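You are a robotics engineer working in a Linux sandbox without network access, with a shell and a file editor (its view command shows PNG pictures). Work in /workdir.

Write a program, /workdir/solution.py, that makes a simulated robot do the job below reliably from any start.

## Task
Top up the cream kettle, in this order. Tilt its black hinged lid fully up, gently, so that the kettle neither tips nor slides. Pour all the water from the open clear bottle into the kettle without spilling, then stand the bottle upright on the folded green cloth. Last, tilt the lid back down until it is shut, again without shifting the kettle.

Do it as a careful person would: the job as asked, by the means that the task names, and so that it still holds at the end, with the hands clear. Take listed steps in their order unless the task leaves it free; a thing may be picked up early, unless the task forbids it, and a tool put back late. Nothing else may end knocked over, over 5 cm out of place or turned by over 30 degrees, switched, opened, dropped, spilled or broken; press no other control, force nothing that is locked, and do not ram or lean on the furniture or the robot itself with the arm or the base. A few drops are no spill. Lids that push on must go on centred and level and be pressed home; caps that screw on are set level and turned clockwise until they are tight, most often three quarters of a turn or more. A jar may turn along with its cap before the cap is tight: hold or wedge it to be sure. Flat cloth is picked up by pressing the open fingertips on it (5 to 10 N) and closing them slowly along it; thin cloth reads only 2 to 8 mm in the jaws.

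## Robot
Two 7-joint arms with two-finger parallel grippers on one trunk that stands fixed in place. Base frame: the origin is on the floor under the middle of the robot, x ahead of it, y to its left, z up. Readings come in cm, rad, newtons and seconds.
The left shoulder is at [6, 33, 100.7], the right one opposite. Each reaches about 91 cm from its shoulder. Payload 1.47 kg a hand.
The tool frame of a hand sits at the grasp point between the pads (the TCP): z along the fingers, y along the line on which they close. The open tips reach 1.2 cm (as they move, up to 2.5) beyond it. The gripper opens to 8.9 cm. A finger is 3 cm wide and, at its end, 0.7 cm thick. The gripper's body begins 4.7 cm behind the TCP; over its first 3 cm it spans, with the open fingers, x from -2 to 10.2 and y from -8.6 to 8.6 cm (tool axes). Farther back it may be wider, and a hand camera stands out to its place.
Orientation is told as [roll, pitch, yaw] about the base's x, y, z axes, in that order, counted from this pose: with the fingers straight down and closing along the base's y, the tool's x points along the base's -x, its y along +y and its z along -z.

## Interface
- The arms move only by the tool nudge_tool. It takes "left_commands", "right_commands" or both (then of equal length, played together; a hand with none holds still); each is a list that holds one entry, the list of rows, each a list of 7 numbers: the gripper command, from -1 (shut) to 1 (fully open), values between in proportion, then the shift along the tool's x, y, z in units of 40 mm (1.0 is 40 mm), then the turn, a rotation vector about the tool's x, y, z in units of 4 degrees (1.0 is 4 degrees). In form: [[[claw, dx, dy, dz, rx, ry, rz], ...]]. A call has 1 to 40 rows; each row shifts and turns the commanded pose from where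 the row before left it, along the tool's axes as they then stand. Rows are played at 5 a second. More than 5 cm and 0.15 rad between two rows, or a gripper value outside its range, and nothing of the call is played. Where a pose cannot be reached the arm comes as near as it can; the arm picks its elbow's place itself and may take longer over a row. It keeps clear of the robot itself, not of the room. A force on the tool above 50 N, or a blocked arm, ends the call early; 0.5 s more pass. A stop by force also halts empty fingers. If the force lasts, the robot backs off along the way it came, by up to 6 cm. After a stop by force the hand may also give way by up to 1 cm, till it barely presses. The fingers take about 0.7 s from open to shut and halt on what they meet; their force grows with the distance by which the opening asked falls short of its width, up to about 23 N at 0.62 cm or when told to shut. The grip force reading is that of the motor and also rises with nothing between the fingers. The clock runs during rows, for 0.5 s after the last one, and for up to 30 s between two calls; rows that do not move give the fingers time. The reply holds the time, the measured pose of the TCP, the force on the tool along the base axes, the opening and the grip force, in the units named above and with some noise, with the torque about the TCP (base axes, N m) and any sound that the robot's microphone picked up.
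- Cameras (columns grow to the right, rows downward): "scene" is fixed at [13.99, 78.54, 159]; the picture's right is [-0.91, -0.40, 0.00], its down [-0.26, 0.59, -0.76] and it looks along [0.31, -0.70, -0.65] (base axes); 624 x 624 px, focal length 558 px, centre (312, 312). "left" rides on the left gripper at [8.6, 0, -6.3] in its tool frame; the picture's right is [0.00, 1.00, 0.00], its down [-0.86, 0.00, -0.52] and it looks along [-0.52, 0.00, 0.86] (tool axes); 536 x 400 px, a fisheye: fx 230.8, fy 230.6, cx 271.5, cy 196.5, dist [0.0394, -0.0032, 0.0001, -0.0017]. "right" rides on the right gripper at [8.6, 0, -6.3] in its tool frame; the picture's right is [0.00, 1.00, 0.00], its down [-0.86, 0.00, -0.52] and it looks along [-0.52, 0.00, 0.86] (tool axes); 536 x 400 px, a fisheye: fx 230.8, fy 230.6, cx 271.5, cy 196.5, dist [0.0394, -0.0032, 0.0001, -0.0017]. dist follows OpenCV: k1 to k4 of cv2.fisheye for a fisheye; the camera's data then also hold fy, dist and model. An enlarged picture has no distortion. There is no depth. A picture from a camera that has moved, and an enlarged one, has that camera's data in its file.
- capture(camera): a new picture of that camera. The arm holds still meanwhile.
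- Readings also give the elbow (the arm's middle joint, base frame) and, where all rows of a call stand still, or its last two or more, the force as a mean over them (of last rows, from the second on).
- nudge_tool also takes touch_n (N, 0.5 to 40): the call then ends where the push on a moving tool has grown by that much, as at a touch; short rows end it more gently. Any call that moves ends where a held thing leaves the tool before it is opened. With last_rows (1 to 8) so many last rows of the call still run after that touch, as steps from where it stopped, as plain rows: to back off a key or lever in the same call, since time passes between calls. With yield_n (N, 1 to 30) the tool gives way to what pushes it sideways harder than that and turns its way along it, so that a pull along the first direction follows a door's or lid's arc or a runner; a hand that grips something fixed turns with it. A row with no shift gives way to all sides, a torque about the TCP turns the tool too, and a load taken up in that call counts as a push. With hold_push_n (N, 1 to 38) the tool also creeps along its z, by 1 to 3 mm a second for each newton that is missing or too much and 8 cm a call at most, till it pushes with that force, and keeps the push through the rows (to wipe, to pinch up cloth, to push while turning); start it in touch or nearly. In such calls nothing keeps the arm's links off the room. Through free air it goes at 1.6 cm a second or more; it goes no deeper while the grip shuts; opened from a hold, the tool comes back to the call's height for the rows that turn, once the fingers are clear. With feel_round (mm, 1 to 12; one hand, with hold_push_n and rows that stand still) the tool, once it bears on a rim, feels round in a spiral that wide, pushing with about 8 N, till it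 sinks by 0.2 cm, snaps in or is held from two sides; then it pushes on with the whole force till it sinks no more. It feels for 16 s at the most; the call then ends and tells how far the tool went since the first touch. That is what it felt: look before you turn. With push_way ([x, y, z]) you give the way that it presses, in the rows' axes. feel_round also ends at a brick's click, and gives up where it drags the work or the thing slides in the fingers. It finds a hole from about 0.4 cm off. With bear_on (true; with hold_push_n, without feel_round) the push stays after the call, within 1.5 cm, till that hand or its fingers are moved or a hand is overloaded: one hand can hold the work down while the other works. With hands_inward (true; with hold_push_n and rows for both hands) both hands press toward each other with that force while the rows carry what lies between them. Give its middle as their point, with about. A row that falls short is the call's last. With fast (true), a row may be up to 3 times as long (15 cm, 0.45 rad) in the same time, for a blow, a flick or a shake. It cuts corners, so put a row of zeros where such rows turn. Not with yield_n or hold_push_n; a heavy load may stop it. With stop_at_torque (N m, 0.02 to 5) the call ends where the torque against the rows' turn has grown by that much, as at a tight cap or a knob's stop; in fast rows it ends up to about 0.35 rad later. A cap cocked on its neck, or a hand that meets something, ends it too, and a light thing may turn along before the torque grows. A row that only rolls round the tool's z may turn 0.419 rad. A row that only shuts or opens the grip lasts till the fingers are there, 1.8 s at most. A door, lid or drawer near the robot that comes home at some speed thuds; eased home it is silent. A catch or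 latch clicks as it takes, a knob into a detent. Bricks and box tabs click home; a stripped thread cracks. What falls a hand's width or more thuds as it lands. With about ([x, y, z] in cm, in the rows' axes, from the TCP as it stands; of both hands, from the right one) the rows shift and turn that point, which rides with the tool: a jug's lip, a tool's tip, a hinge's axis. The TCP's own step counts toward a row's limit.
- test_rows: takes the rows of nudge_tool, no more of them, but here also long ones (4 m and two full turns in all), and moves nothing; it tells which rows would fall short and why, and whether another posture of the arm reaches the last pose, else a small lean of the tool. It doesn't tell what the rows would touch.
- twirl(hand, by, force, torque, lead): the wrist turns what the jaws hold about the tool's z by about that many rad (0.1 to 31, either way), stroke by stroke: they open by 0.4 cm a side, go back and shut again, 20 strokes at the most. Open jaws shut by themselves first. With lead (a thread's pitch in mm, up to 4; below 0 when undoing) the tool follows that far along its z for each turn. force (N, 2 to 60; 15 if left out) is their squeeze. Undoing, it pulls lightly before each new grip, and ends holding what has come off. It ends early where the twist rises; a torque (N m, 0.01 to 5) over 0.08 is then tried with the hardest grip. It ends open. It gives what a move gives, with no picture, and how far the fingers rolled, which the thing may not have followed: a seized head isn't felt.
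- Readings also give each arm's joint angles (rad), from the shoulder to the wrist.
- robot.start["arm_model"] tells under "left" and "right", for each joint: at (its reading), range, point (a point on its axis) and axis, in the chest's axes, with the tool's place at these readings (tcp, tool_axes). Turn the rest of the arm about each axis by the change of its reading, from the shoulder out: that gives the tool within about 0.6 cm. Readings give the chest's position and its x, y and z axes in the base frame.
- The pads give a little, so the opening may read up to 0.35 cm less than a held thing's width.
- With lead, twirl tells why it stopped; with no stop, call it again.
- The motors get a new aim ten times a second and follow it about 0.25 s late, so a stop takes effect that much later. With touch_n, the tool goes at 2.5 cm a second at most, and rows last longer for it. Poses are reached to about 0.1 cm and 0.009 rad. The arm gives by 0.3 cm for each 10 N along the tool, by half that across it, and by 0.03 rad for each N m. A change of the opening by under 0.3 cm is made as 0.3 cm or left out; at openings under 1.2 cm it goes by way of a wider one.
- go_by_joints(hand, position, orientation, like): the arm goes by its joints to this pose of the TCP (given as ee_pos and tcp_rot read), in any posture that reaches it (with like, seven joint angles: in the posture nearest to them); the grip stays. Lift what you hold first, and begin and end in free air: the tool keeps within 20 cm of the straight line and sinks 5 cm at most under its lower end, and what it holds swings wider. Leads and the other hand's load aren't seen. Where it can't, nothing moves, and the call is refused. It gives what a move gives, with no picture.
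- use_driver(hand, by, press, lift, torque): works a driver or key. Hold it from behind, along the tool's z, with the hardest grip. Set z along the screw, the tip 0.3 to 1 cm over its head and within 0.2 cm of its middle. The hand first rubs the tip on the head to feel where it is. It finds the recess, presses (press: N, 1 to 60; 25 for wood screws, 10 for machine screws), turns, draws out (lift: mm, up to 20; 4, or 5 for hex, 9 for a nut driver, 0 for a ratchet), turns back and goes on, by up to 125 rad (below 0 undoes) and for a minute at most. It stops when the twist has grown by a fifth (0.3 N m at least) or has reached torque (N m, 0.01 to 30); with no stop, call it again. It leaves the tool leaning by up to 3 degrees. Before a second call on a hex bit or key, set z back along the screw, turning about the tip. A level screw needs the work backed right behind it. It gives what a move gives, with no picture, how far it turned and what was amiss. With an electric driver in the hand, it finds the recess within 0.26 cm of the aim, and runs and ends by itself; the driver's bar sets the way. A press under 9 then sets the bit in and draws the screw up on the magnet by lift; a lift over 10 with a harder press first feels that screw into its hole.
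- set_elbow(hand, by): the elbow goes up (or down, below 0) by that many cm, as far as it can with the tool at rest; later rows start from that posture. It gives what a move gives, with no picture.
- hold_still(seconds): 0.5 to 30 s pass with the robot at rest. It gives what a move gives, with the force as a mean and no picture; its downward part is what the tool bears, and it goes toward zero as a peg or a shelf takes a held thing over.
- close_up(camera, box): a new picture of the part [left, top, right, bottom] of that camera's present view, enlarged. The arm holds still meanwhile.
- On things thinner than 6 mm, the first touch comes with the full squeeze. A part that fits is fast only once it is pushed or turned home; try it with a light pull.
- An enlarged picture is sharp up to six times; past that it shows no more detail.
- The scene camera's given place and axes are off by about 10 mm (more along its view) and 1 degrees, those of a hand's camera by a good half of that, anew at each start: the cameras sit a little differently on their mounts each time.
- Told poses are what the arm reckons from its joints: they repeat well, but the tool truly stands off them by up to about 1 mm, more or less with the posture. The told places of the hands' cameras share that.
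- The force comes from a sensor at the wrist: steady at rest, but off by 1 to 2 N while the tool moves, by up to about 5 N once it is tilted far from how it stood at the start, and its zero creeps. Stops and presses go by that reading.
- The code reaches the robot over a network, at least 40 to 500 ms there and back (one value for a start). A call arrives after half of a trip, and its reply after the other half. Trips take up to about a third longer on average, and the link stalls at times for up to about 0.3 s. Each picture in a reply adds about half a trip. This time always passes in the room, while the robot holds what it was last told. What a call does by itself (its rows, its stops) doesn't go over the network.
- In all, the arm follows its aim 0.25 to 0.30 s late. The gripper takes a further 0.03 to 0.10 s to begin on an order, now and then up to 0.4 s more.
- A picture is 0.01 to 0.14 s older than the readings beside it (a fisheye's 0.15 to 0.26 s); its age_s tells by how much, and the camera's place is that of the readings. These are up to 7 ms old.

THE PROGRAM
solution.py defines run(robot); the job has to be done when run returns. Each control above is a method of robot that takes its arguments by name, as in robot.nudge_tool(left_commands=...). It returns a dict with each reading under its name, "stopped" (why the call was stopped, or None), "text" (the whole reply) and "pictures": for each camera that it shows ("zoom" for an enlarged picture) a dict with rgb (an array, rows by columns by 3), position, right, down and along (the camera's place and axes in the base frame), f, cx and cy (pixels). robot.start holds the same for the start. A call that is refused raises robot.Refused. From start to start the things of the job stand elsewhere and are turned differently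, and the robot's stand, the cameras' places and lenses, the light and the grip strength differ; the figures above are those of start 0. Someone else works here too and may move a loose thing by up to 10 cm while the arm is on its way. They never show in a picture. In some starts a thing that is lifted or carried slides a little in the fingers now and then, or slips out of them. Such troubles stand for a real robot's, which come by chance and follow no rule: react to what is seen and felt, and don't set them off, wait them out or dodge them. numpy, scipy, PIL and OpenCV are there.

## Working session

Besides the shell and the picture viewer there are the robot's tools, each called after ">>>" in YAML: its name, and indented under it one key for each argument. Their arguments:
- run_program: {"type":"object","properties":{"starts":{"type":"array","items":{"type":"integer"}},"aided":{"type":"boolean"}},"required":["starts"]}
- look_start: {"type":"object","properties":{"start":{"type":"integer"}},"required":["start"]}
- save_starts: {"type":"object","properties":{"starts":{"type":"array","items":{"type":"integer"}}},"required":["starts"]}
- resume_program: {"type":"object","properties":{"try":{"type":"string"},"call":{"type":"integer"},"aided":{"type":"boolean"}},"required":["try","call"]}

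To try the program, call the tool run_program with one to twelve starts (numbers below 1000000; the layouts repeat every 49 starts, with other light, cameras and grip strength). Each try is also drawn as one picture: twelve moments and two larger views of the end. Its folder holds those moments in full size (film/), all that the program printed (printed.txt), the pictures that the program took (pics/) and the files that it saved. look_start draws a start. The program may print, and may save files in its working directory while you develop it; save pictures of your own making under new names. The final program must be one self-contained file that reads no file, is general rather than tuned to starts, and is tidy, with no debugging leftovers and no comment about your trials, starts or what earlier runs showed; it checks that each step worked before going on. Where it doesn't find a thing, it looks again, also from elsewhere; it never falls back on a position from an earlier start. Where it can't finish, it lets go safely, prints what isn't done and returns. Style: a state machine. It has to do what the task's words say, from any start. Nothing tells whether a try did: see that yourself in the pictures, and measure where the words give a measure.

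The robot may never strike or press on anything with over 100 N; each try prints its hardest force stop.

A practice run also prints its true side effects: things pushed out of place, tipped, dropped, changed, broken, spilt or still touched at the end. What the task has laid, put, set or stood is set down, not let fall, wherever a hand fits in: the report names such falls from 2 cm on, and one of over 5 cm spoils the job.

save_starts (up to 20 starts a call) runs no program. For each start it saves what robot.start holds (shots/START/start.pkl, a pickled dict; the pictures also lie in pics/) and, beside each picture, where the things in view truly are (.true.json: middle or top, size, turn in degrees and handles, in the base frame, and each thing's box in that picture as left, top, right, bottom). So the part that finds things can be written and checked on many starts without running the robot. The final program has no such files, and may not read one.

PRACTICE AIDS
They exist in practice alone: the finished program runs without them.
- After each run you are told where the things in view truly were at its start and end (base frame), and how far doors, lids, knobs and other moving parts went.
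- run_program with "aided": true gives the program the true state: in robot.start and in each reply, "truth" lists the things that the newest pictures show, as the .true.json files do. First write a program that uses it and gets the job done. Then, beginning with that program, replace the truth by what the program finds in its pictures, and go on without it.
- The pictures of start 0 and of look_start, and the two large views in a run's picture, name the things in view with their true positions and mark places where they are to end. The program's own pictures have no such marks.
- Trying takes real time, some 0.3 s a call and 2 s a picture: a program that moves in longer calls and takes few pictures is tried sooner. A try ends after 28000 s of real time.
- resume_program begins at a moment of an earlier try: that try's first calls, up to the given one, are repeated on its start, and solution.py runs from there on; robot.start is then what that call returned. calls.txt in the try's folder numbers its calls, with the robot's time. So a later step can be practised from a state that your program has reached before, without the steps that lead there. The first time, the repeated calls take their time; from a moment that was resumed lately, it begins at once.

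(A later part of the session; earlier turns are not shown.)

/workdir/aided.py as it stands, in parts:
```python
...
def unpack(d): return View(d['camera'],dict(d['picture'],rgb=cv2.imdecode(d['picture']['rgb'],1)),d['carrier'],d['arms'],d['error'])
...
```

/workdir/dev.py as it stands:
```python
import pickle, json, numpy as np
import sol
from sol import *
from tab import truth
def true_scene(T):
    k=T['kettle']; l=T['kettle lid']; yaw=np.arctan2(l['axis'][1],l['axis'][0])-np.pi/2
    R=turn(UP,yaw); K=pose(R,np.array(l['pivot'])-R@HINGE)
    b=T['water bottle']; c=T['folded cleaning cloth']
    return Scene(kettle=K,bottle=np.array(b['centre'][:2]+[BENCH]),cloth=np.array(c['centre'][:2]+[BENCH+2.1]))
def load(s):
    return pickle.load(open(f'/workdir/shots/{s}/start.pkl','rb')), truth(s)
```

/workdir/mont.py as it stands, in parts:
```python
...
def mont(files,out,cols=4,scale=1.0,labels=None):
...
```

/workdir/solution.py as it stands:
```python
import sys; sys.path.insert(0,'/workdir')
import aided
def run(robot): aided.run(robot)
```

View /workdir/runs/022_start9/film.png

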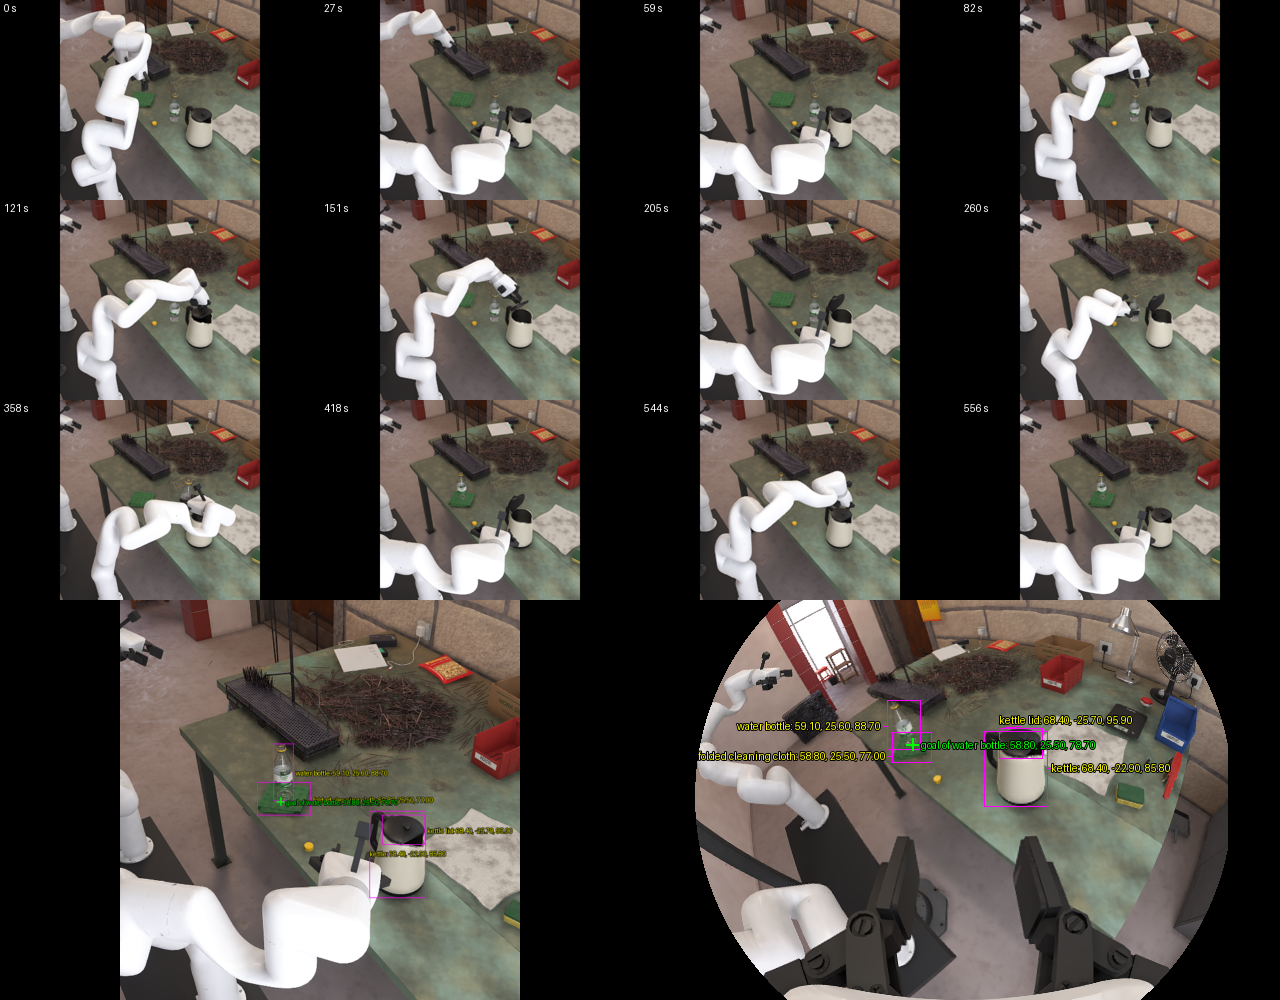

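```bash
cd /workdir; stat -c '%y %n' solution.py runs/02[012]*/film.png runs/011*/film.png runs/022*/pics/000_scene.png runs/022*/log.pkl o0.txt; cat > show.py <<'EOF'
from aided import *; from mont import mont; import sys,glob
def looks(n): 
    L=pickle.load(open(glob.glob(f'/workdir/runs/{int(n):03d}_*/looks.pkl')[0],'rb'))
    for l in L: l['views']=[unpack(v) for v in l['views']]
    return L
if __name__=='__main__':
    L=looks(sys.argv[1]); print([(i,l['kind'],len(l['views'])) for i,l in enumerate(L)])
    V=[(i,v) for i in map(int,sys.argv[3:]) for v in L[i]['views']]
    mont([v.picture['rgb'][...,::-1] for i,v in V],'view/a.png',int(3/float(sys.argv[2])),float(sys.argv[2]),[f'{i} {v.camera}' for i,v in V])
EOF
python show.py 22 0.6 0 2 3 4
```

```text
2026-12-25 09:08:54.437248160 +0000 solution.py
1970-01-01 00:00:00.000000000 +0000 runs/020_start28/film.png
1970-01-01 00:00:00.000000000 +0000 runs/021_start28/film.png
1970-01-01 00:00:00.000000000 +0000 runs/022_start9/film.png
1970-01-01 00:00:00.000000000 +0000 runs/011_start28/film.png
1970-01-01 00:00:00.000000000 +0000 runs/022_start9/pics/000_scene.png
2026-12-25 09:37:00.836224692 +0000 runs/022_start9/log.pkl
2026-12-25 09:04:16.312312917 +0000 o0.txt
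[(0, 'calibrate', 10), (1, 'wide', 3), (2, 'kettle', 3), (3, 'kettle', 3), (4, 'kettle', 3), (5, 'wide', 3), (6, 'kettle', 3), (7, 'bottle', 3), (8, 'bottle', 3), (9, 'kettle', 3), (10, 'held', 3), (11, 'held', 3), (12, 'cloth', 3), (13, 'cloth', 3), (14, 'held', 3), (15, 'wide', 3), (16, 'kettle', 3), (17, 'kettle', 3), (18, 'kettle', 3), (19, 'wide', 3), (20, 'kettle', 3)]
```

View /workdir/view/a.png

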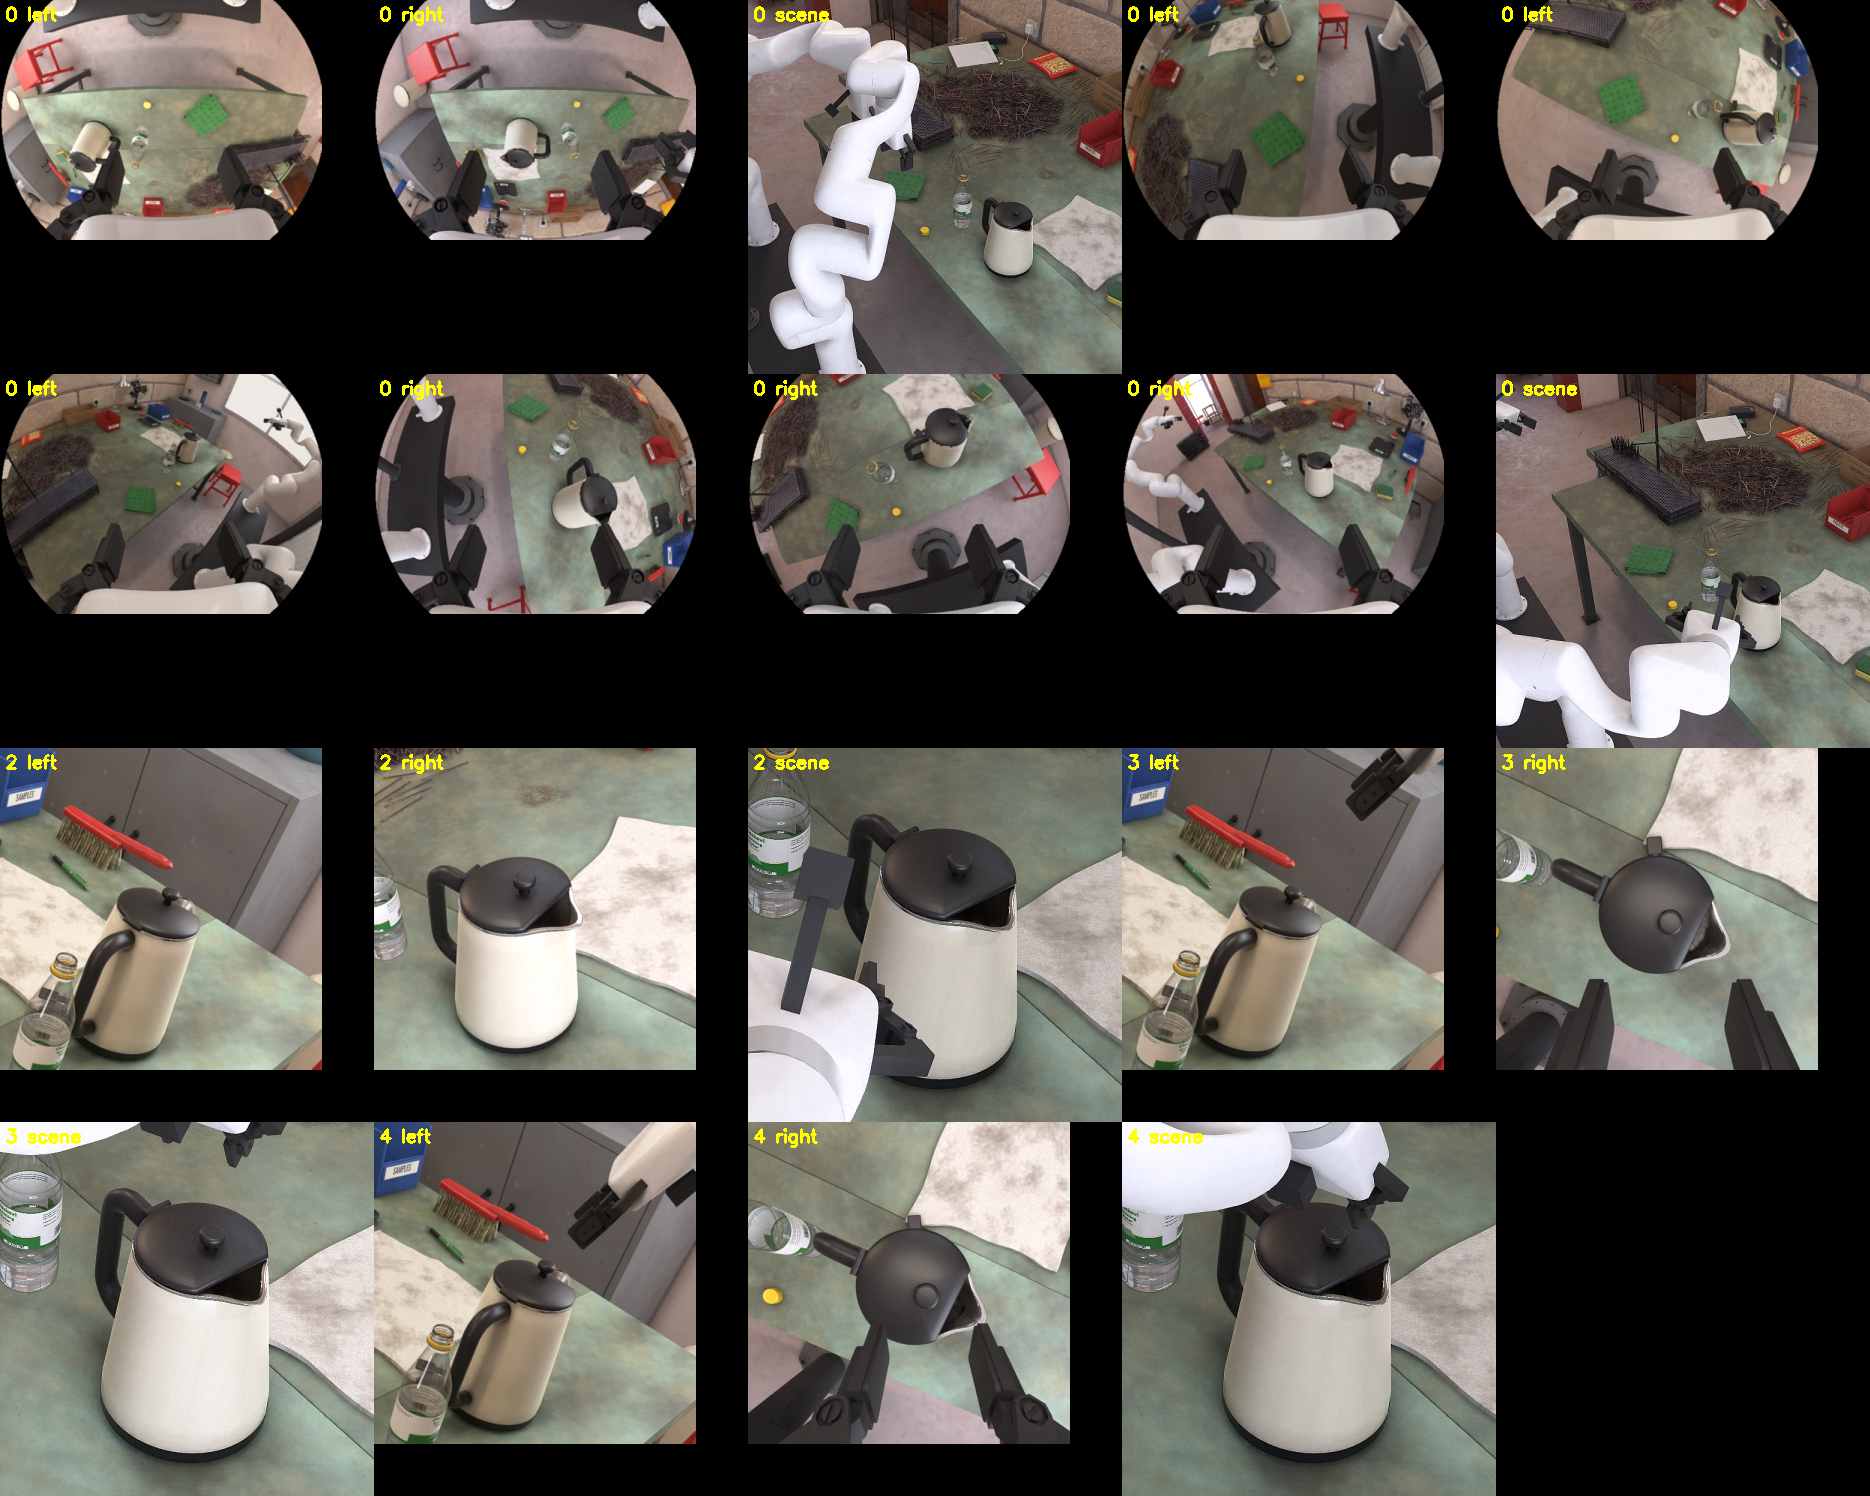

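```bash
cd /workdir; ls; wc -l parts/*.py; cat parts/a_geometry.py
```

```text
__pycache__
aided.py
build.sh
dev.py
exp.py
lib0.py
mont.py
o0.txt
o1.txt
parts
picio.py
pics
queue.txt
runs
shots
show.py
sol.py
solution.py
start0
t.py
t2.py
tab.py
view
  307 parts/a_geometry.py
  261 parts/b_plans.py
  154 parts/c_body.py
   79 parts/d_views.py
  268 parts/z_job.py
 1069 total
from collections import Counter
from dataclasses import dataclass, field, replace
from enum import Enum
from itertools import combinations, product

import cv2
import numpy as np
from scipy import ndimage
from scipy.optimize import least_squares
from scipy.spatial.transform import Rotation

# ------------------------------------------------------------------------------------------------
# Sizes (cm, rad, N)
# ------------------------------------------------------------------------------------------------

HANDS = ("left", "right")
BENCH = 76.0
BENCH_FRONT = 37.0
AIRWAY = 108.5
UP = np.array([0.0, 0.0, 1.0])
TOOL_DOWN = np.diag([-1.0, 1.0, -1.0])
JAW_SPAN = 8.9
ROWS_IN_A_CALL = 25
NATURAL = np.array([0.0, 0.3, 0.0, 1.5, 0.0, 0.8, 0.0])

# The kettle's frame sits on its axis at the height of the hinge; x points to the handle, y along the hinge.
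HINGE_HEIGHT = 19.85
HINGE = np.array([6.35, 0.0, 0.0])
KNOB = np.array([-1.2, 0.0, 2.4])
KNOB_RADIUS = 1.25
LID_RADIUS = 6.0
LID_CHORD = -4.25
LID_OPEN = np.radians(82.0)

BOTTLE_HEIGHT = 21.3
BOTTLE_RADIUS = 3.2
MOUTH_RADIUS = 1.1
RING_HEIGHT = 19.4
RING_RADIUS = 1.55
BOTTLE_BALLS = np.array([(2.5, 3.7), (6.0, 3.5), (9.5, 3.5), (12.5, 3.3), (15.5, 2.3), (18.2, 1.7), (20.2, 1.7)])
CLOTH_THICKNESS = 2.0
CLOTH_SIDE = 16.4

# Balls round the right arm when it points straight up: link, place from the shoulder, radius.
ARM_BALLS = np.array([
    (0, 0, 0, -14, 6.5), (0, 0, 0, 0, 6), (1, 0, 8, 0, 6), (1, 0, 8, 9, 6), (1, 0, 0, 14, 6), (2, 0, 0, 22, 6),
    (2, 5.3, 0, 29.3, 6), (3, 5.3, -9, 29.3, 5.5), (3, -1, -9, 37, 5.5), (3, -2.5, 0, 39, 5.5), (3, -2.5, 0, 46, 5),
    (4, -2.5, -4, 53, 5), (4, -2.5, -7, 58, 4), (4, -2.5, -6, 63.5, 4.5), (5, -2.5, 2, 63.5, 4.8),
    (5, -10.1, 0, 63.5, 4.8), (5, -10.1, 0, 69, 4.5)])
UPPER_ARM, WRIST = slice(0, 10), slice(12, 17)
FINGER_BALLS = 8


# ------------------------------------------------------------------------------------------------
# Geometry; every function takes stacks of its arguments as well
# ------------------------------------------------------------------------------------------------

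def norm(v):
    return np.sqrt(np.sum(np.square(v), axis=-1))


def unit(v):
    return v / np.maximum(norm(v), 1e-12)[..., None]


def wrap(angle):
    return (angle + np.pi) % (2 * np.pi) - np.pi


def heading(angle):
    return np.stack([np.cos(angle), np.sin(angle), np.zeros_like(angle)], -1)


def bearing(v):
    return np.arctan2(v[..., 1], v[..., 0])


def cross_matrix(v):
    return np.cross(np.eye(3), np.asarray(v, float)[..., None, :])


def turn(axis, angle):
    k, angle = cross_matrix(axis), np.asarray(angle, float)[..., None, None]
    return np.eye(3) + np.sin(angle) * k + (1 - np.cos(angle)) * (k @ k)


def turn_by(vector):
    return turn(unit(vector), norm(vector))


def turn_vector(rot):
    v = np.stack([rot[..., 2, 1] - rot[..., 1, 2], rot[..., 0, 2] - rot[..., 2, 0], rot[..., 1, 0] - rot[..., 0, 1]], -1)
    return unit(v) * np.arctan2(norm(v), np.trace(rot, axis1=-2, axis2=-1) - 1)[..., None]


def pose(rot=np.eye(3), place=(0.0, 0.0, 0.0)):
    place = np.asarray(place, float)
    out = np.zeros(np.broadcast_shapes(rot.shape[:-2], place.shape[:-1]) + (4, 4))
    out[..., :3, :3], out[..., :3, 3], out[..., 3, 3] = rot, place, 1.0
    return out


def rot_of(p):
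    return p[..., :3, :3]


def place_of(p):
    return p[..., :3, 3]


def transposed(rot):
    return np.swapaxes(rot, -1, -2)


def rotated(rot, v):
    return (rot @ np.asarray(v, float)[..., None])[..., 0]


def carried(p, point):
    return rotated(rot_of(p), point) + place_of(p)


def inverse(p):
    back = transposed(rot_of(p))
    return pose(back, -rotated(back, place_of(p)))


def shifted(p, by):
    return pose(rot_of(p), place_of(p) + by)


def distance(a, b):
    """How far apart two poses are, a turn counted by what it moves at 10 cm."""
    return norm(place_of(a) - place_of(b)) + 10 * norm(turn_vector(rot_of(inverse(a) @ b)))


def blend(a, b, share):
    swing = turn_vector(rot_of(b) @ transposed(rot_of(a)))
    return pose(turn_by(swing * share) @ rot_of(a), place_of(a) + (place_of(b) - place_of(a)) * share)


def between(a, b, steps):
    """The poses that lead straight from a to b in so many steps, b included."""
    return [blend(a, b, share) for share in np.arange(1, steps + 1) / steps]


def hand_balls(opening):
    """Balls round the gripper in the tool frame; the first FINGER_BALLS of them are the fingers."""
    half = opening / 2
    tip = np.interp(opening, [2.4, 6.4, 8.9], [2.45, 1.95, 1.2])
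    knee, back = np.interp(opening, [2.4, 8.9], [5.1, 7.4]), np.interp(opening, [2.4, 8.9], [-4.9, -7.2])
    pairs = [(0.7, half + 0.5, tip - 0.8, 1.05), (-0.7, half + 0.5, tip - 0.8, 1.05), (0, half + 0.6, tip - 2.8, 1.6),
             (0, half + 1.0, tip - 5.0, 1.6), (0, knee, back, 1.6), (0, 2.6, -7.6, 3.1), (0, 1.2, -12, 4.0)]
    single = [(0, 0, -16, 4.4), (-4.3, 0, -11, 2.6), (6, 0, -11, 1.4), (9.5, 0, -8.5, 2.0)]
    return np.array([(x, side * y, z, r) for x, y, z, r in pairs for side in (1, -1)] + single)


class Arm:
    """Kinematics of one arm, from the robot's own description of it."""

    def __init__(self, hand, start):
        model, chest = start["arm_model"][hand], np.array(start["chest position"])
        self.hand = hand
        self.side = 1.0 if hand == "left" else -1.0
        self.at = np.array(model["at"])
        self.low, self.high = np.array(model["range"]).T
        self.points = np.array(model["point"]) + chest
        self.axes = unit(np.array(model["axis"]))
        self.tool = pose(Rotation.from_matrix(np.array(model["tool_axes"]).T).as_matrix(), model["tcp"] + chest)
        self.shoulder = self.points[0]
        k = cross_matrix(self.axes)
        self.sines = pose(k, -rotated(k, self.points)) - pose(np.zeros((3, 3)))
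        self.cosines = self.sines @ self.sines
        self.ball_links = ARM_BALLS[:, 0].astype(int)
        upright = self.links(np.zeros(7))[self.ball_links]
        self.ball_places = carried(inverse(upright), self.shoulder + ARM_BALLS[:, 1:4] * [1, -self.side, 1])

    def links(self, q):
        angle = (q - self.at)[..., None, None]
        out = np.eye(4) + np.sin(angle) * self.sines + (1 - np.cos(angle)) * self.cosines
        for i in range(1, 7):
            out[..., i, :, :] = out[..., i - 1, :, :] @ out[..., i, :, :]
        return out

    def tool_pose(self, q):
        return self.links(q)[..., 6, :, :] @ self.tool

    def solve(self, q, goal, rounds):
        """Least joint motion from q toward the goal, as the robot does it; gives the joints and the miss in cm."""
        lever = 30.0
        for left in range(rounds, -1, -1):
            links = self.links(q)
            tool = links[..., 6, :, :] @ self.tool
            error = np.concatenate([(place_of(goal) - place_of(tool)) / lever,
                                    turn_vector(rot_of(goal) @ transposed(rot_of(tool)))], -1)
            miss = norm(error)
            if left == 0 or np.all(miss < 2e-4):
                return q, miss * lever
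            axes = rotated(rot_of(links), self.axes)
            jac = np.concatenate([np.cross(axes, place_of(tool)[..., None, :] - carried(links, self.points)) / lever,
                                  axes], -1)
            error *= np.minimum(1, 0.6 / np.maximum(miss, 1e-9))[..., None]
            damping = (2e-4 + 0.03 * np.minimum(miss, 0.6) ** 2)[..., None, None] * np.eye(6)
            step = (jac @ np.linalg.solve(transposed(jac) @ jac + damping, error[..., None]))[..., 0]
            q = np.clip(q + step, self.low, self.high)

    def seeds(self, count, rng):
        """Varied postures, elbow up and facing the bench, from which to solve for poses."""
        q = rng.normal(NATURAL, [0.4, 0.3, 0.7, 0.3, 1.2, 0.8, 1.5], (count, 7))
        return np.clip(q, self.low + 0.2, self.high - 0.2)

    def balls(self, q, opening):
        """Middles and radii of the balls round the arm and round the hand, and the tool's pose."""
        links, hand = self.links(q), hand_balls(opening)
        tool = links[..., 6, :, :] @ self.tool
        return ((carried(links[..., self.ball_links, :, :], self.ball_places), ARM_BALLS[:, 4]),
                (carried(tool[..., None, :, :], hand[:, :3]), hand[:, 3]), tool)


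def lid_swing(angle):
    """The lid's pose in the kettle's frame."""
    rot = turn([0.0, 1.0, 0.0], angle)
    return pose(rot, HINGE - rotated(rot, HINGE))


def outside(*overhangs):
    """Distance from a block, given how far the point is beyond each pair of its faces."""
    over = np.stack(overhangs, -1)
    return norm(np.maximum(over, 0)) + np.minimum(over.max(-1), 0)


def ball_gap(a, b):
    return (norm(a[0][..., :, None, :] - b[0][..., None, :, :]) - a[1][:, None] - b[1]).min((-1, -2))


def lowest(balls):
    """The height of the lowest ball among those that reach out over the bench."""
    points, radii = balls
    return (points[..., 2] - radii + 3.0 * np.maximum(BENCH_FRONT - points[..., 0] - radii, 0)).min(-1)


@dataclass
class Scene:
    """What is known of the bench: the kettle's pose, the lid's angle, the bottle's foot, the cloth's top."""
    kettle: np.ndarray = None
    lid: float = 0.0
    bottle: np.ndarray = None
    cloth: np.ndarray = None
    small_things: list = field(default_factory=list)
    idle_arm: tuple = None

    def body_gap(self, points):
        p = carried(inverse(self.kettle), points)
        x, y, z = p[..., 0], p[..., 1], p[..., 2]
        body = outside(np.hypot(x, y) - np.clip(6.1 - 0.095 * z, 6.1, 7.8), z + 0.25)
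        spout = outside(np.hypot(x + 6.0, y) - 1.9, np.abs(z + 1.6) - 1.4)
        handle = outside(np.abs(x - 10.0) - 4.2, np.abs(y) - 1.3, z + 0.4)
        switch = norm(p - [5.5, -9.5, -17.5]) - 3.0
        return np.minimum.reduce([body, spout, handle, switch])

    def lid_gap(self, points, angle):
        p = carried(inverse(self.kettle @ lid_swing(angle)), points)
        plate = outside(np.maximum(np.hypot(p[..., 0], p[..., 1]) - LID_RADIUS, LID_CHORD - p[..., 0]),
                        np.abs(p[..., 2] - 0.35) - 0.65)
        return np.minimum(plate, norm(p - KNOB) - 1.5)

    def bottle_gap(self, points):
        p = points - self.bottle
        radius = np.interp(p[..., 2], [12.8, 17.0], [BOTTLE_RADIUS, 1.6])
        return outside(norm(p[..., :2]) - radius, p[..., 2] - BOTTLE_HEIGHT)

    def gap(self, balls, lid=None):
        """Each ball's distance from the kettle, its lid and the standing bottle."""
        points, radii = balls
        gaps = [np.full(points.shape[:-1], 99.0)]
        if self.kettle is not None:
            gaps += [self.body_gap(points), self.lid_gap(points, self.lid if lid is None else lid)]
        if self.bottle is not None:
            gaps.append(self.bottle_gap(points))
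        return np.minimum.reduce(gaps) - radii


def slack(arm, q, scene, opening, lid=None, held=None, at_knob=False, floor=BENCH + 2.5):
    """How comfortable postures are: below 0 they may not be used, 1 is all that can be wished for.

    held is the bottle's pose in the tool frame; floor is the height that hand and forearm keep above."""
    limb, hand, tool = arm.balls(q, opening)
    hand_gap = scene.gap(hand, lid)
    if at_knob:
        hand_gap = hand_gap[..., FINGER_BALLS:]
    upper, wrist = [(limb[0][..., part, :], limb[1][part]) for part in (UPPER_ARM, WRIST)]
    mast = (np.array([(0.0, 0.0, z) for z in range(80, 170, 10)]), np.full(9, 7.0))
    outer = (np.concatenate([limb[0][..., 6:, :], hand[0][..., 8:, :]], -2), np.concatenate([limb[1][6:], hand[1][8:]]))
    slacks = [
        (np.minimum(q - arm.low, arm.high - q).min(-1) - 0.08) / 0.3,
        (q[..., 1] + 1.0) / 0.3, (q[..., 3] - 0.6) / 0.35, (2.85 - q[..., 3]) / 0.3, (2.65 - q[..., 5]) / 0.3,
        (hand_gap.min(-1) - 0.8) / 2.0,
        (scene.gap(limb, lid).min(-1) - 2.0) / 4.0,
        (lowest(hand) - floor) / 2.0, (lowest(limb) - floor) / 3.0,
        (ball_gap(hand, upper) - 4.0) / 5.0, (ball_gap(wrist, upper) - 1.0) / 3.0, (ball_gap(outer, mast) - 3.0) / 5.0]
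    if scene.idle_arm is not None:
        slacks.append((ball_gap(outer, scene.idle_arm) - 5.0) / 6.0)
    if held is not None:
        axis = np.outer(BOTTLE_BALLS[:, 0], UP)
        bottle = (carried((tool @ held)[..., None, :, :], axis), BOTTLE_BALLS[:, 1])
        slacks += [(scene.gap(bottle, lid).min(-1) - 0.8) / 1.5, (ball_gap(bottle, limb) - 2.0) / 4.0]
    return np.minimum(np.minimum.reduce(slacks), 1.0)
```

```bash
cd /workdir; cat parts/b_plans.py
```

```text
# ------------------------------------------------------------------------------------------------
# Planning: a way is a dict of the free choices in a move, with the postures that belong to them
# ------------------------------------------------------------------------------------------------

class Ways:
    """Many ways to do one thing, rehearsed side by side; each is scored by its tightest moment."""

    def __init__(self, arm, values):
        self.arm, self.values = arm, values

    def __getitem__(self, name):
        return self.values[name]

    def __setitem__(self, name, value):
        self.values[name] = value

    def keep(self, which):
        self.values = {name: value[which] for name, value in self.values.items()}

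    def begin(self, goals):
        self["q"], miss = self.arm.solve(self["first"], goals, 14)
        self["first"], self["score"] = self["q"], np.ones(len(miss))
        self.keep(miss < 0.1)

    def follow(self, goals, scene, opening, **situation):
        """Goes through the goals, each a stack with one pose for each way, and drops the hopeless ways."""
        for goal in goals if len(self["q"]) else []:
            before = self.arm.tool_pose(self["q"])
            stride = norm(place_of(goal) - place_of(before)) / 25 + norm(turn_vector(rot_of(inverse(before) @ goal)))
            q, miss = self.arm.solve(self["q"], goal, 4)
            haste = np.abs(q - self["q"]).max(-1) / (stride + 0.03)
            self["q"] = q
            self["score"] = np.minimum.reduce([self["score"], 1.2 - 10 * miss, (5.0 - haste) / 2.5,
                                               slack(self.arm, q, scene, opening, **situation)])
        self.keep(self["score"] > -1.5)


def search(arm, spans, rehearse, rng, count, rounds, near=None):
    """Breeds ways whose values lie within spans and gives the best, or None.

    rehearse(ways) begins and follows them and gives the liking for each; near is a posture to stay close to."""
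    ways = Ways(arm, {name: rng.uniform(*span, count) for name, span in spans.items()})
    ways["first"] = arm.seeds(count, rng)
    if near is not None:
        ways["first"][::2] = near + rng.normal(0, 0.3, ways["first"][::2].shape)
    for age in range(rounds):
        if age:
            ways.keep(np.repeat(np.arange(len(ways["q"])), 8))
            change = 0.1 * 0.75 ** age * (np.arange(len(ways["q"])) % 8 > 0)
            for name, (low, high) in spans.items():
                ways[name] = np.clip(ways[name] + rng.normal(0, change * min(high - low, 2.5)), low, high)
            ways["first"] = ways["first"] + rng.normal(0, 2.5, ways["first"].shape) * change[:, None]
        liking = rehearse(ways)
        strain = norm(ways["first"][:, 2:] - NATURAL[2:]) if near is None else 2 * norm(ways["first"] - near)
        ways["merit"] = ways["score"] + liking - 0.05 * strain
        ways.keep(np.argsort(-ways["merit"] - 10 * (ways["score"] >= 0))[:30])
        if not len(ways["q"]):
            return None
    return dict({name: value[0] for name, value in ways.values.items()}, hand=arm.hand) if ways["score"][0] >= 0 else None


def best_of(ways, enough=0.75):
    """The first way that is comfortable enough, else the best of them all, else None."""
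    best = None
    for way in filter(None, ways):
        if way["score"] >= enough and (best is None or way["merit"] > best["merit"]):
            return way
        best = max(way, best or way, key=lambda w: w["merit"])
    return best


def hovering(arm, tool):
    """The pose above this one, a little nearer to the shoulder, at which the hand is up in the airway."""
    balls = hand_balls(JAW_SPAN)
    low = (carried(tool[..., None, :, :], balls[:, :3])[..., 2] - balls[:, 3]).min(-1)
    rise = np.maximum(AIRWAY + 2.5 - low, 1.0)
    return shifted(tool, rise[..., None] * (UP - 0.15 * heading(bearing(place_of(tool) - arm.shoulder))))


def plan_posture(arm, goal, scene, rng, near=None):
    """A way whose first posture has the empty hand at goal, up in the airway."""
    def rehearse(ways):
        ways.begin(goal)
        ways.follow([goal], scene, JAW_SPAN, floor=AIRWAY)
        return 0.0

    return search(arm, {}, rehearse, rng, 150, 2, near)


def righted(tool, held):
    """The tool's nearest pose at which the held bottle is upright."""
    axis = (tool @ held)[..., :3, 2]
    return pose(turn(unit(np.cross(axis, UP)), np.arccos(np.clip(axis[..., 2], -1, 1))) @ rot_of(tool), place_of(tool))


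def plan_route(arm, start, goal, scene, rng, held=None):
    """Postures that lead through the airway from start to goal, with a held bottle kept upright; or None."""
    def ease_of(q):
        return slack(arm, q, scene, JAW_SPAN, held=held, floor=AIRWAY if held is None else AIRWAY - 6.0)

    ends = [min(0.0, ease_of(q)) - 0.1 for q in (start, goal)]
    allowed = np.interp(np.arange(1, 25), [0, 5, 19, 24], [ends[0], 0.0, 0.0, ends[1]])[:, None]
    farthest = max(60.0, *(place_of(arm.tool_pose(q))[0] + 3.0 for q in (start, goal)))
    steps = np.linspace(0, 1, 9)[1:, None, None]
    for count, spread in ((1, 0.0), (60, 0.15), (150, 0.3), (300, 0.6), (400, 1.0)):
        stray = (rng.normal([0, -0.6, 0, 0, 0, 0, 0], 1, (count, 7)) + rng.normal(0, 0.5, (2, count, 7))) * spread
        vias = np.clip(start + (goal - start) * np.array([1 / 3, 2 / 3])[:, None, None] + stray, arm.low, arm.high)
        stops = [np.tile(start, (count, 1)), *vias, np.tile(goal, (count, 1))]
        path = np.concatenate([a + (b - a) * steps for a, b in zip(stops, stops[1:])])
        miss = np.zeros(path.shape[:2])
        if held is not None:
            path[:-1], miss[:-1] = arm.solve(path[:-1], righted(arm.tool_pose(path[:-1]), held), 6)
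        hops = norm(np.diff(path, axis=0, prepend=stops[0][None]))
        ease = (ease_of(path) - allowed).min(0)
        usable = (ease >= 0) & (miss.max(0) < 1) & (hops.max(0) < 0.5)
        usable &= place_of(arm.tool_pose(path))[..., 0].max(0) <= farthest
        if usable.any():
            return path[:, np.argmax(np.where(usable, np.minimum(ease, 0.5) - 0.2 * hops.sum(0), -np.inf))]
    return None


# ------------------------------------------------------------------------------------------------
# Planning the lid's swing
# ------------------------------------------------------------------------------------------------

KNOB_JAWS = 5.0
KNOB_APPROACH = 6.0


def knob_pose(kettle, angle, way, back=0.0):
    """The tool's pose when the pads pinch the knob with their corners, which keeps them clear of the lid.

    The way's spin turns the line of the pads away from the hinge's direction and its lean tilts the fingers
    about that line. Its slip is how far the knob turns between the pads while the lid swings."""
    lean = way["lean"] + way["slip"] * angle / LID_OPEN
    rot = turn(UP, way["spin"]) @ TOOL_DOWN @ turn([0.0, 1.0, 0.0], lean)
    corner = np.clip(2 * way["lean"] + way["slip"], -0.6, 0.6)
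    knob_in_tool = np.multiply.outer(corner, [-1.0, 0.0, 0.0]) + [0.0, 0.0, 1.65 + back]
    return kettle @ lid_swing(angle) @ pose(rot, KNOB - rotated(rot, knob_in_tool))


def plan_lid(arm, scene, rng, slip):
    """A way to carry the knob between the shut and the open lid, with so much slip at the most."""
    def rehearse(ways):
        def at(angle, back=0.0):
            return knob_pose(scene.kettle, angle, ways, back)

        def leave(angle, name):
            ways["on knob"] = ways["q"]
            ways.follow([at(angle, KNOB_APPROACH / 2)], scene, KNOB_JAWS, lid=angle, at_knob=True)
            off = at(angle, KNOB_APPROACH)
            ways.follow([off] + between(off, hovering(arm, off), 2), scene, KNOB_JAWS, lid=angle)
            ways[name], ways["q"] = ways["q"], ways["on knob"]

        ways.begin(at(LID_OPEN))
        ways.keep((ways["lean"] > -1.2) & (ways["lean"] + ways["slip"] > -1.2) & (ways["lean"] + ways["slip"] < 1.66))
        ways.follow([at(LID_OPEN)], scene, KNOB_JAWS, lid=LID_OPEN, at_knob=True)
        leave(LID_OPEN, "open")
        for angle in np.linspace(LID_OPEN, 0, 8)[1:]:
            ways.follow([at(angle)], scene, 2 * KNOB_RADIUS, lid=angle, at_knob=True)
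        leave(0.0, "shut")
        return -0.3 * np.abs(ways["slip"]) - 0.15 * np.abs(ways["lean"] - 0.4) - 0.05 * np.abs(np.sin(ways["spin"]))

    return search(arm, {"spin": (-3.5, 3.5), "lean": (-1.2, 1.45), "slip": (-slip, slip)}, rehearse, rng, 2000, 4)


# ------------------------------------------------------------------------------------------------
# Planning with the bottle
# ------------------------------------------------------------------------------------------------

GRIP_JAWS = 6.4
BOTTLE_APPROACH = 9.0
CARRYING_HEIGHT = BENCH + 28.0
# How far the fingers point down (degrees) and how high up they take the bottle, the most liked first.
GRIPS = ((15.0, 9.3), (20.0, 7.5), (5.0, 8.5), (3.0, 7.3), (10.0, 6.5), (25.0, 6.0))
FULL_TILT = np.radians(120.0)
# Tilt in degrees; how far the lip stands short of the kettle's axis; how high it stands over the hinge.
POUR_CURVE = np.array([(0, 11.0, 29.5), (20, 6.5, 22.0), (35, 4.0, 17.0), (45, 3.0, 13.5), (60, 2.5, 9.0), (75, 2.2, 6.0),
                       (90, 1.8, 4.2), (110, 1.2, 3.6), (130, 0.6, 3.6)])


def bottle_grip(pitch, height):
    """The tool's pose in the bottle's frame: fingers along x and pitched down, the camera on top."""
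    level = np.array([[0.0, 0.0, 1.0], [0.0, -1.0, 0.0], [1.0, 0.0, 0.0]])
    return pose(turn([0.0, 1.0, 0.0], np.radians(pitch)) @ level, [-0.6, 0.0, height])


def upright(foot, way, back=0.0):
    """The frame of a bottle that stands at foot, or so far back from it toward the hand."""
    return pose(turn(UP, way["facing"]), foot - back * heading(way["facing"]))


def aloft(foot, way):
    return upright(np.append(foot[:2], CARRYING_HEIGHT), way)


def pouring(kettle, way, tilt):
    """The bottle's frame at this tilt, with its lip on the curve that leads over the kettle's opening.

    The way's veer is the angle between the fingers and the tilt; a wary way keeps the lip farther from the lid."""
    short, high = (np.interp(np.degrees(tilt), POUR_CURVE[:, 0], POUR_CURVE[:, i]) for i in (1, 2))
    toward, wary = heading(way["facing"] + way["veer"]), np.asarray(way["wary"])[..., None]
    tip = turn(np.cross(UP, toward), tilt)
    lip = place_of(kettle) - (short + wary) * toward + (high + 3.0 * wary) * UP - (0.5 + wary) * kettle[:3, 0]
    return pose(tip @ turn(UP, way["facing"]), lip - rotated(tip, BOTTLE_HEIGHT * UP + MOUTH_RADIUS * toward))


def facings(arm, place, spread):
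    middle = bearing(place - arm.shoulder)
    return middle - spread, middle + spread


def plan_stand(arm, foot, grip, scene, rng, near=None):
    """A way to stand the held bottle on foot and leave it there; backward, it is a way to take it."""
    def rehearse(ways):
        ways.begin(aloft(foot, ways) @ grip)
        frames = [aloft(foot, ways)] + between(aloft(foot, ways), upright(foot, ways), 4)
        ways.follow([frame @ grip for frame in frames], replace(scene, bottle=None), GRIP_JAWS, held=inverse(grip))
        ways.follow([upright(foot, ways, back) @ grip for back in (0.0, 4.5)], replace(scene, bottle=None), JAW_SPAN)
        off = upright(foot, ways, BOTTLE_APPROACH) @ grip
        ways.follow([off] + between(off, hovering(arm, off), 4), replace(scene, bottle=foot), JAW_SPAN)
        ways["hover"] = ways["q"]
        return -0.15 * ways["facing"] ** 2

    return search(arm, {"facing": facings(arm, foot, 1.5)}, rehearse, rng, 400, 3, near)


def plan_pour(arm, grip, scene, rng, veers=(-2.0, 2.0), near=None):
    """A way to empty the held bottle into the open kettle."""
    scene = replace(scene, bottle=None)

    def rehearse(ways):
        ways.begin(pouring(scene.kettle, ways, FULL_TILT) @ grip)
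        for tilt in np.linspace(FULL_TILT, 0, 11):
            ways.follow([pouring(scene.kettle, ways, tilt) @ grip], scene, GRIP_JAWS, held=inverse(grip))
        ways["ready"] = ways["q"]
        return -0.15 * np.abs(np.abs(ways["veer"]) - np.pi / 2) - 0.15 * ways["wary"]

    spans = {"facing": facings(arm, place_of(scene.kettle), 2.0), "veer": veers, "wary": (0.0, 1.0)}
    return search(arm, spans, rehearse, rng, 1200, 5, near)


def plan_take_and_pour(arm, grip, veers, scene, rng):
    """A way to take the bottle that leads on to a way to pour; its "pour" is that one."""
    pour = plan_pour(arm, grip, scene, rng, veers)
    take = pour and plan_stand(arm, scene.bottle, grip, scene, rng, near=pour["ready"])
    if not take or plan_route(arm, take["first"], pour["ready"], replace(scene, bottle=None), rng, inverse(grip)) is None:
        return None
    score = min(take["score"], pour["score"])
    return dict(take, grip=grip, pour=pour, score=score, merit=pour["merit"] - pour["score"] + score)


def plan_shift(arm, grip, scene, rng):
    """A way to take the bottle that leads on to standing it on the cloth."""
    stand = plan_stand(arm, scene.cloth, grip, scene, rng)
    take = stand and plan_stand(arm, scene.bottle, grip, scene, rng, near=stand["first"])
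    if not take or plan_route(arm, take["first"], stand["first"], replace(scene, bottle=None), rng, inverse(grip)) is None:
        return None
    return dict(take, grip=grip, score=min(take["score"], stand["score"]), merit=min(take["merit"], stand["merit"]))
```

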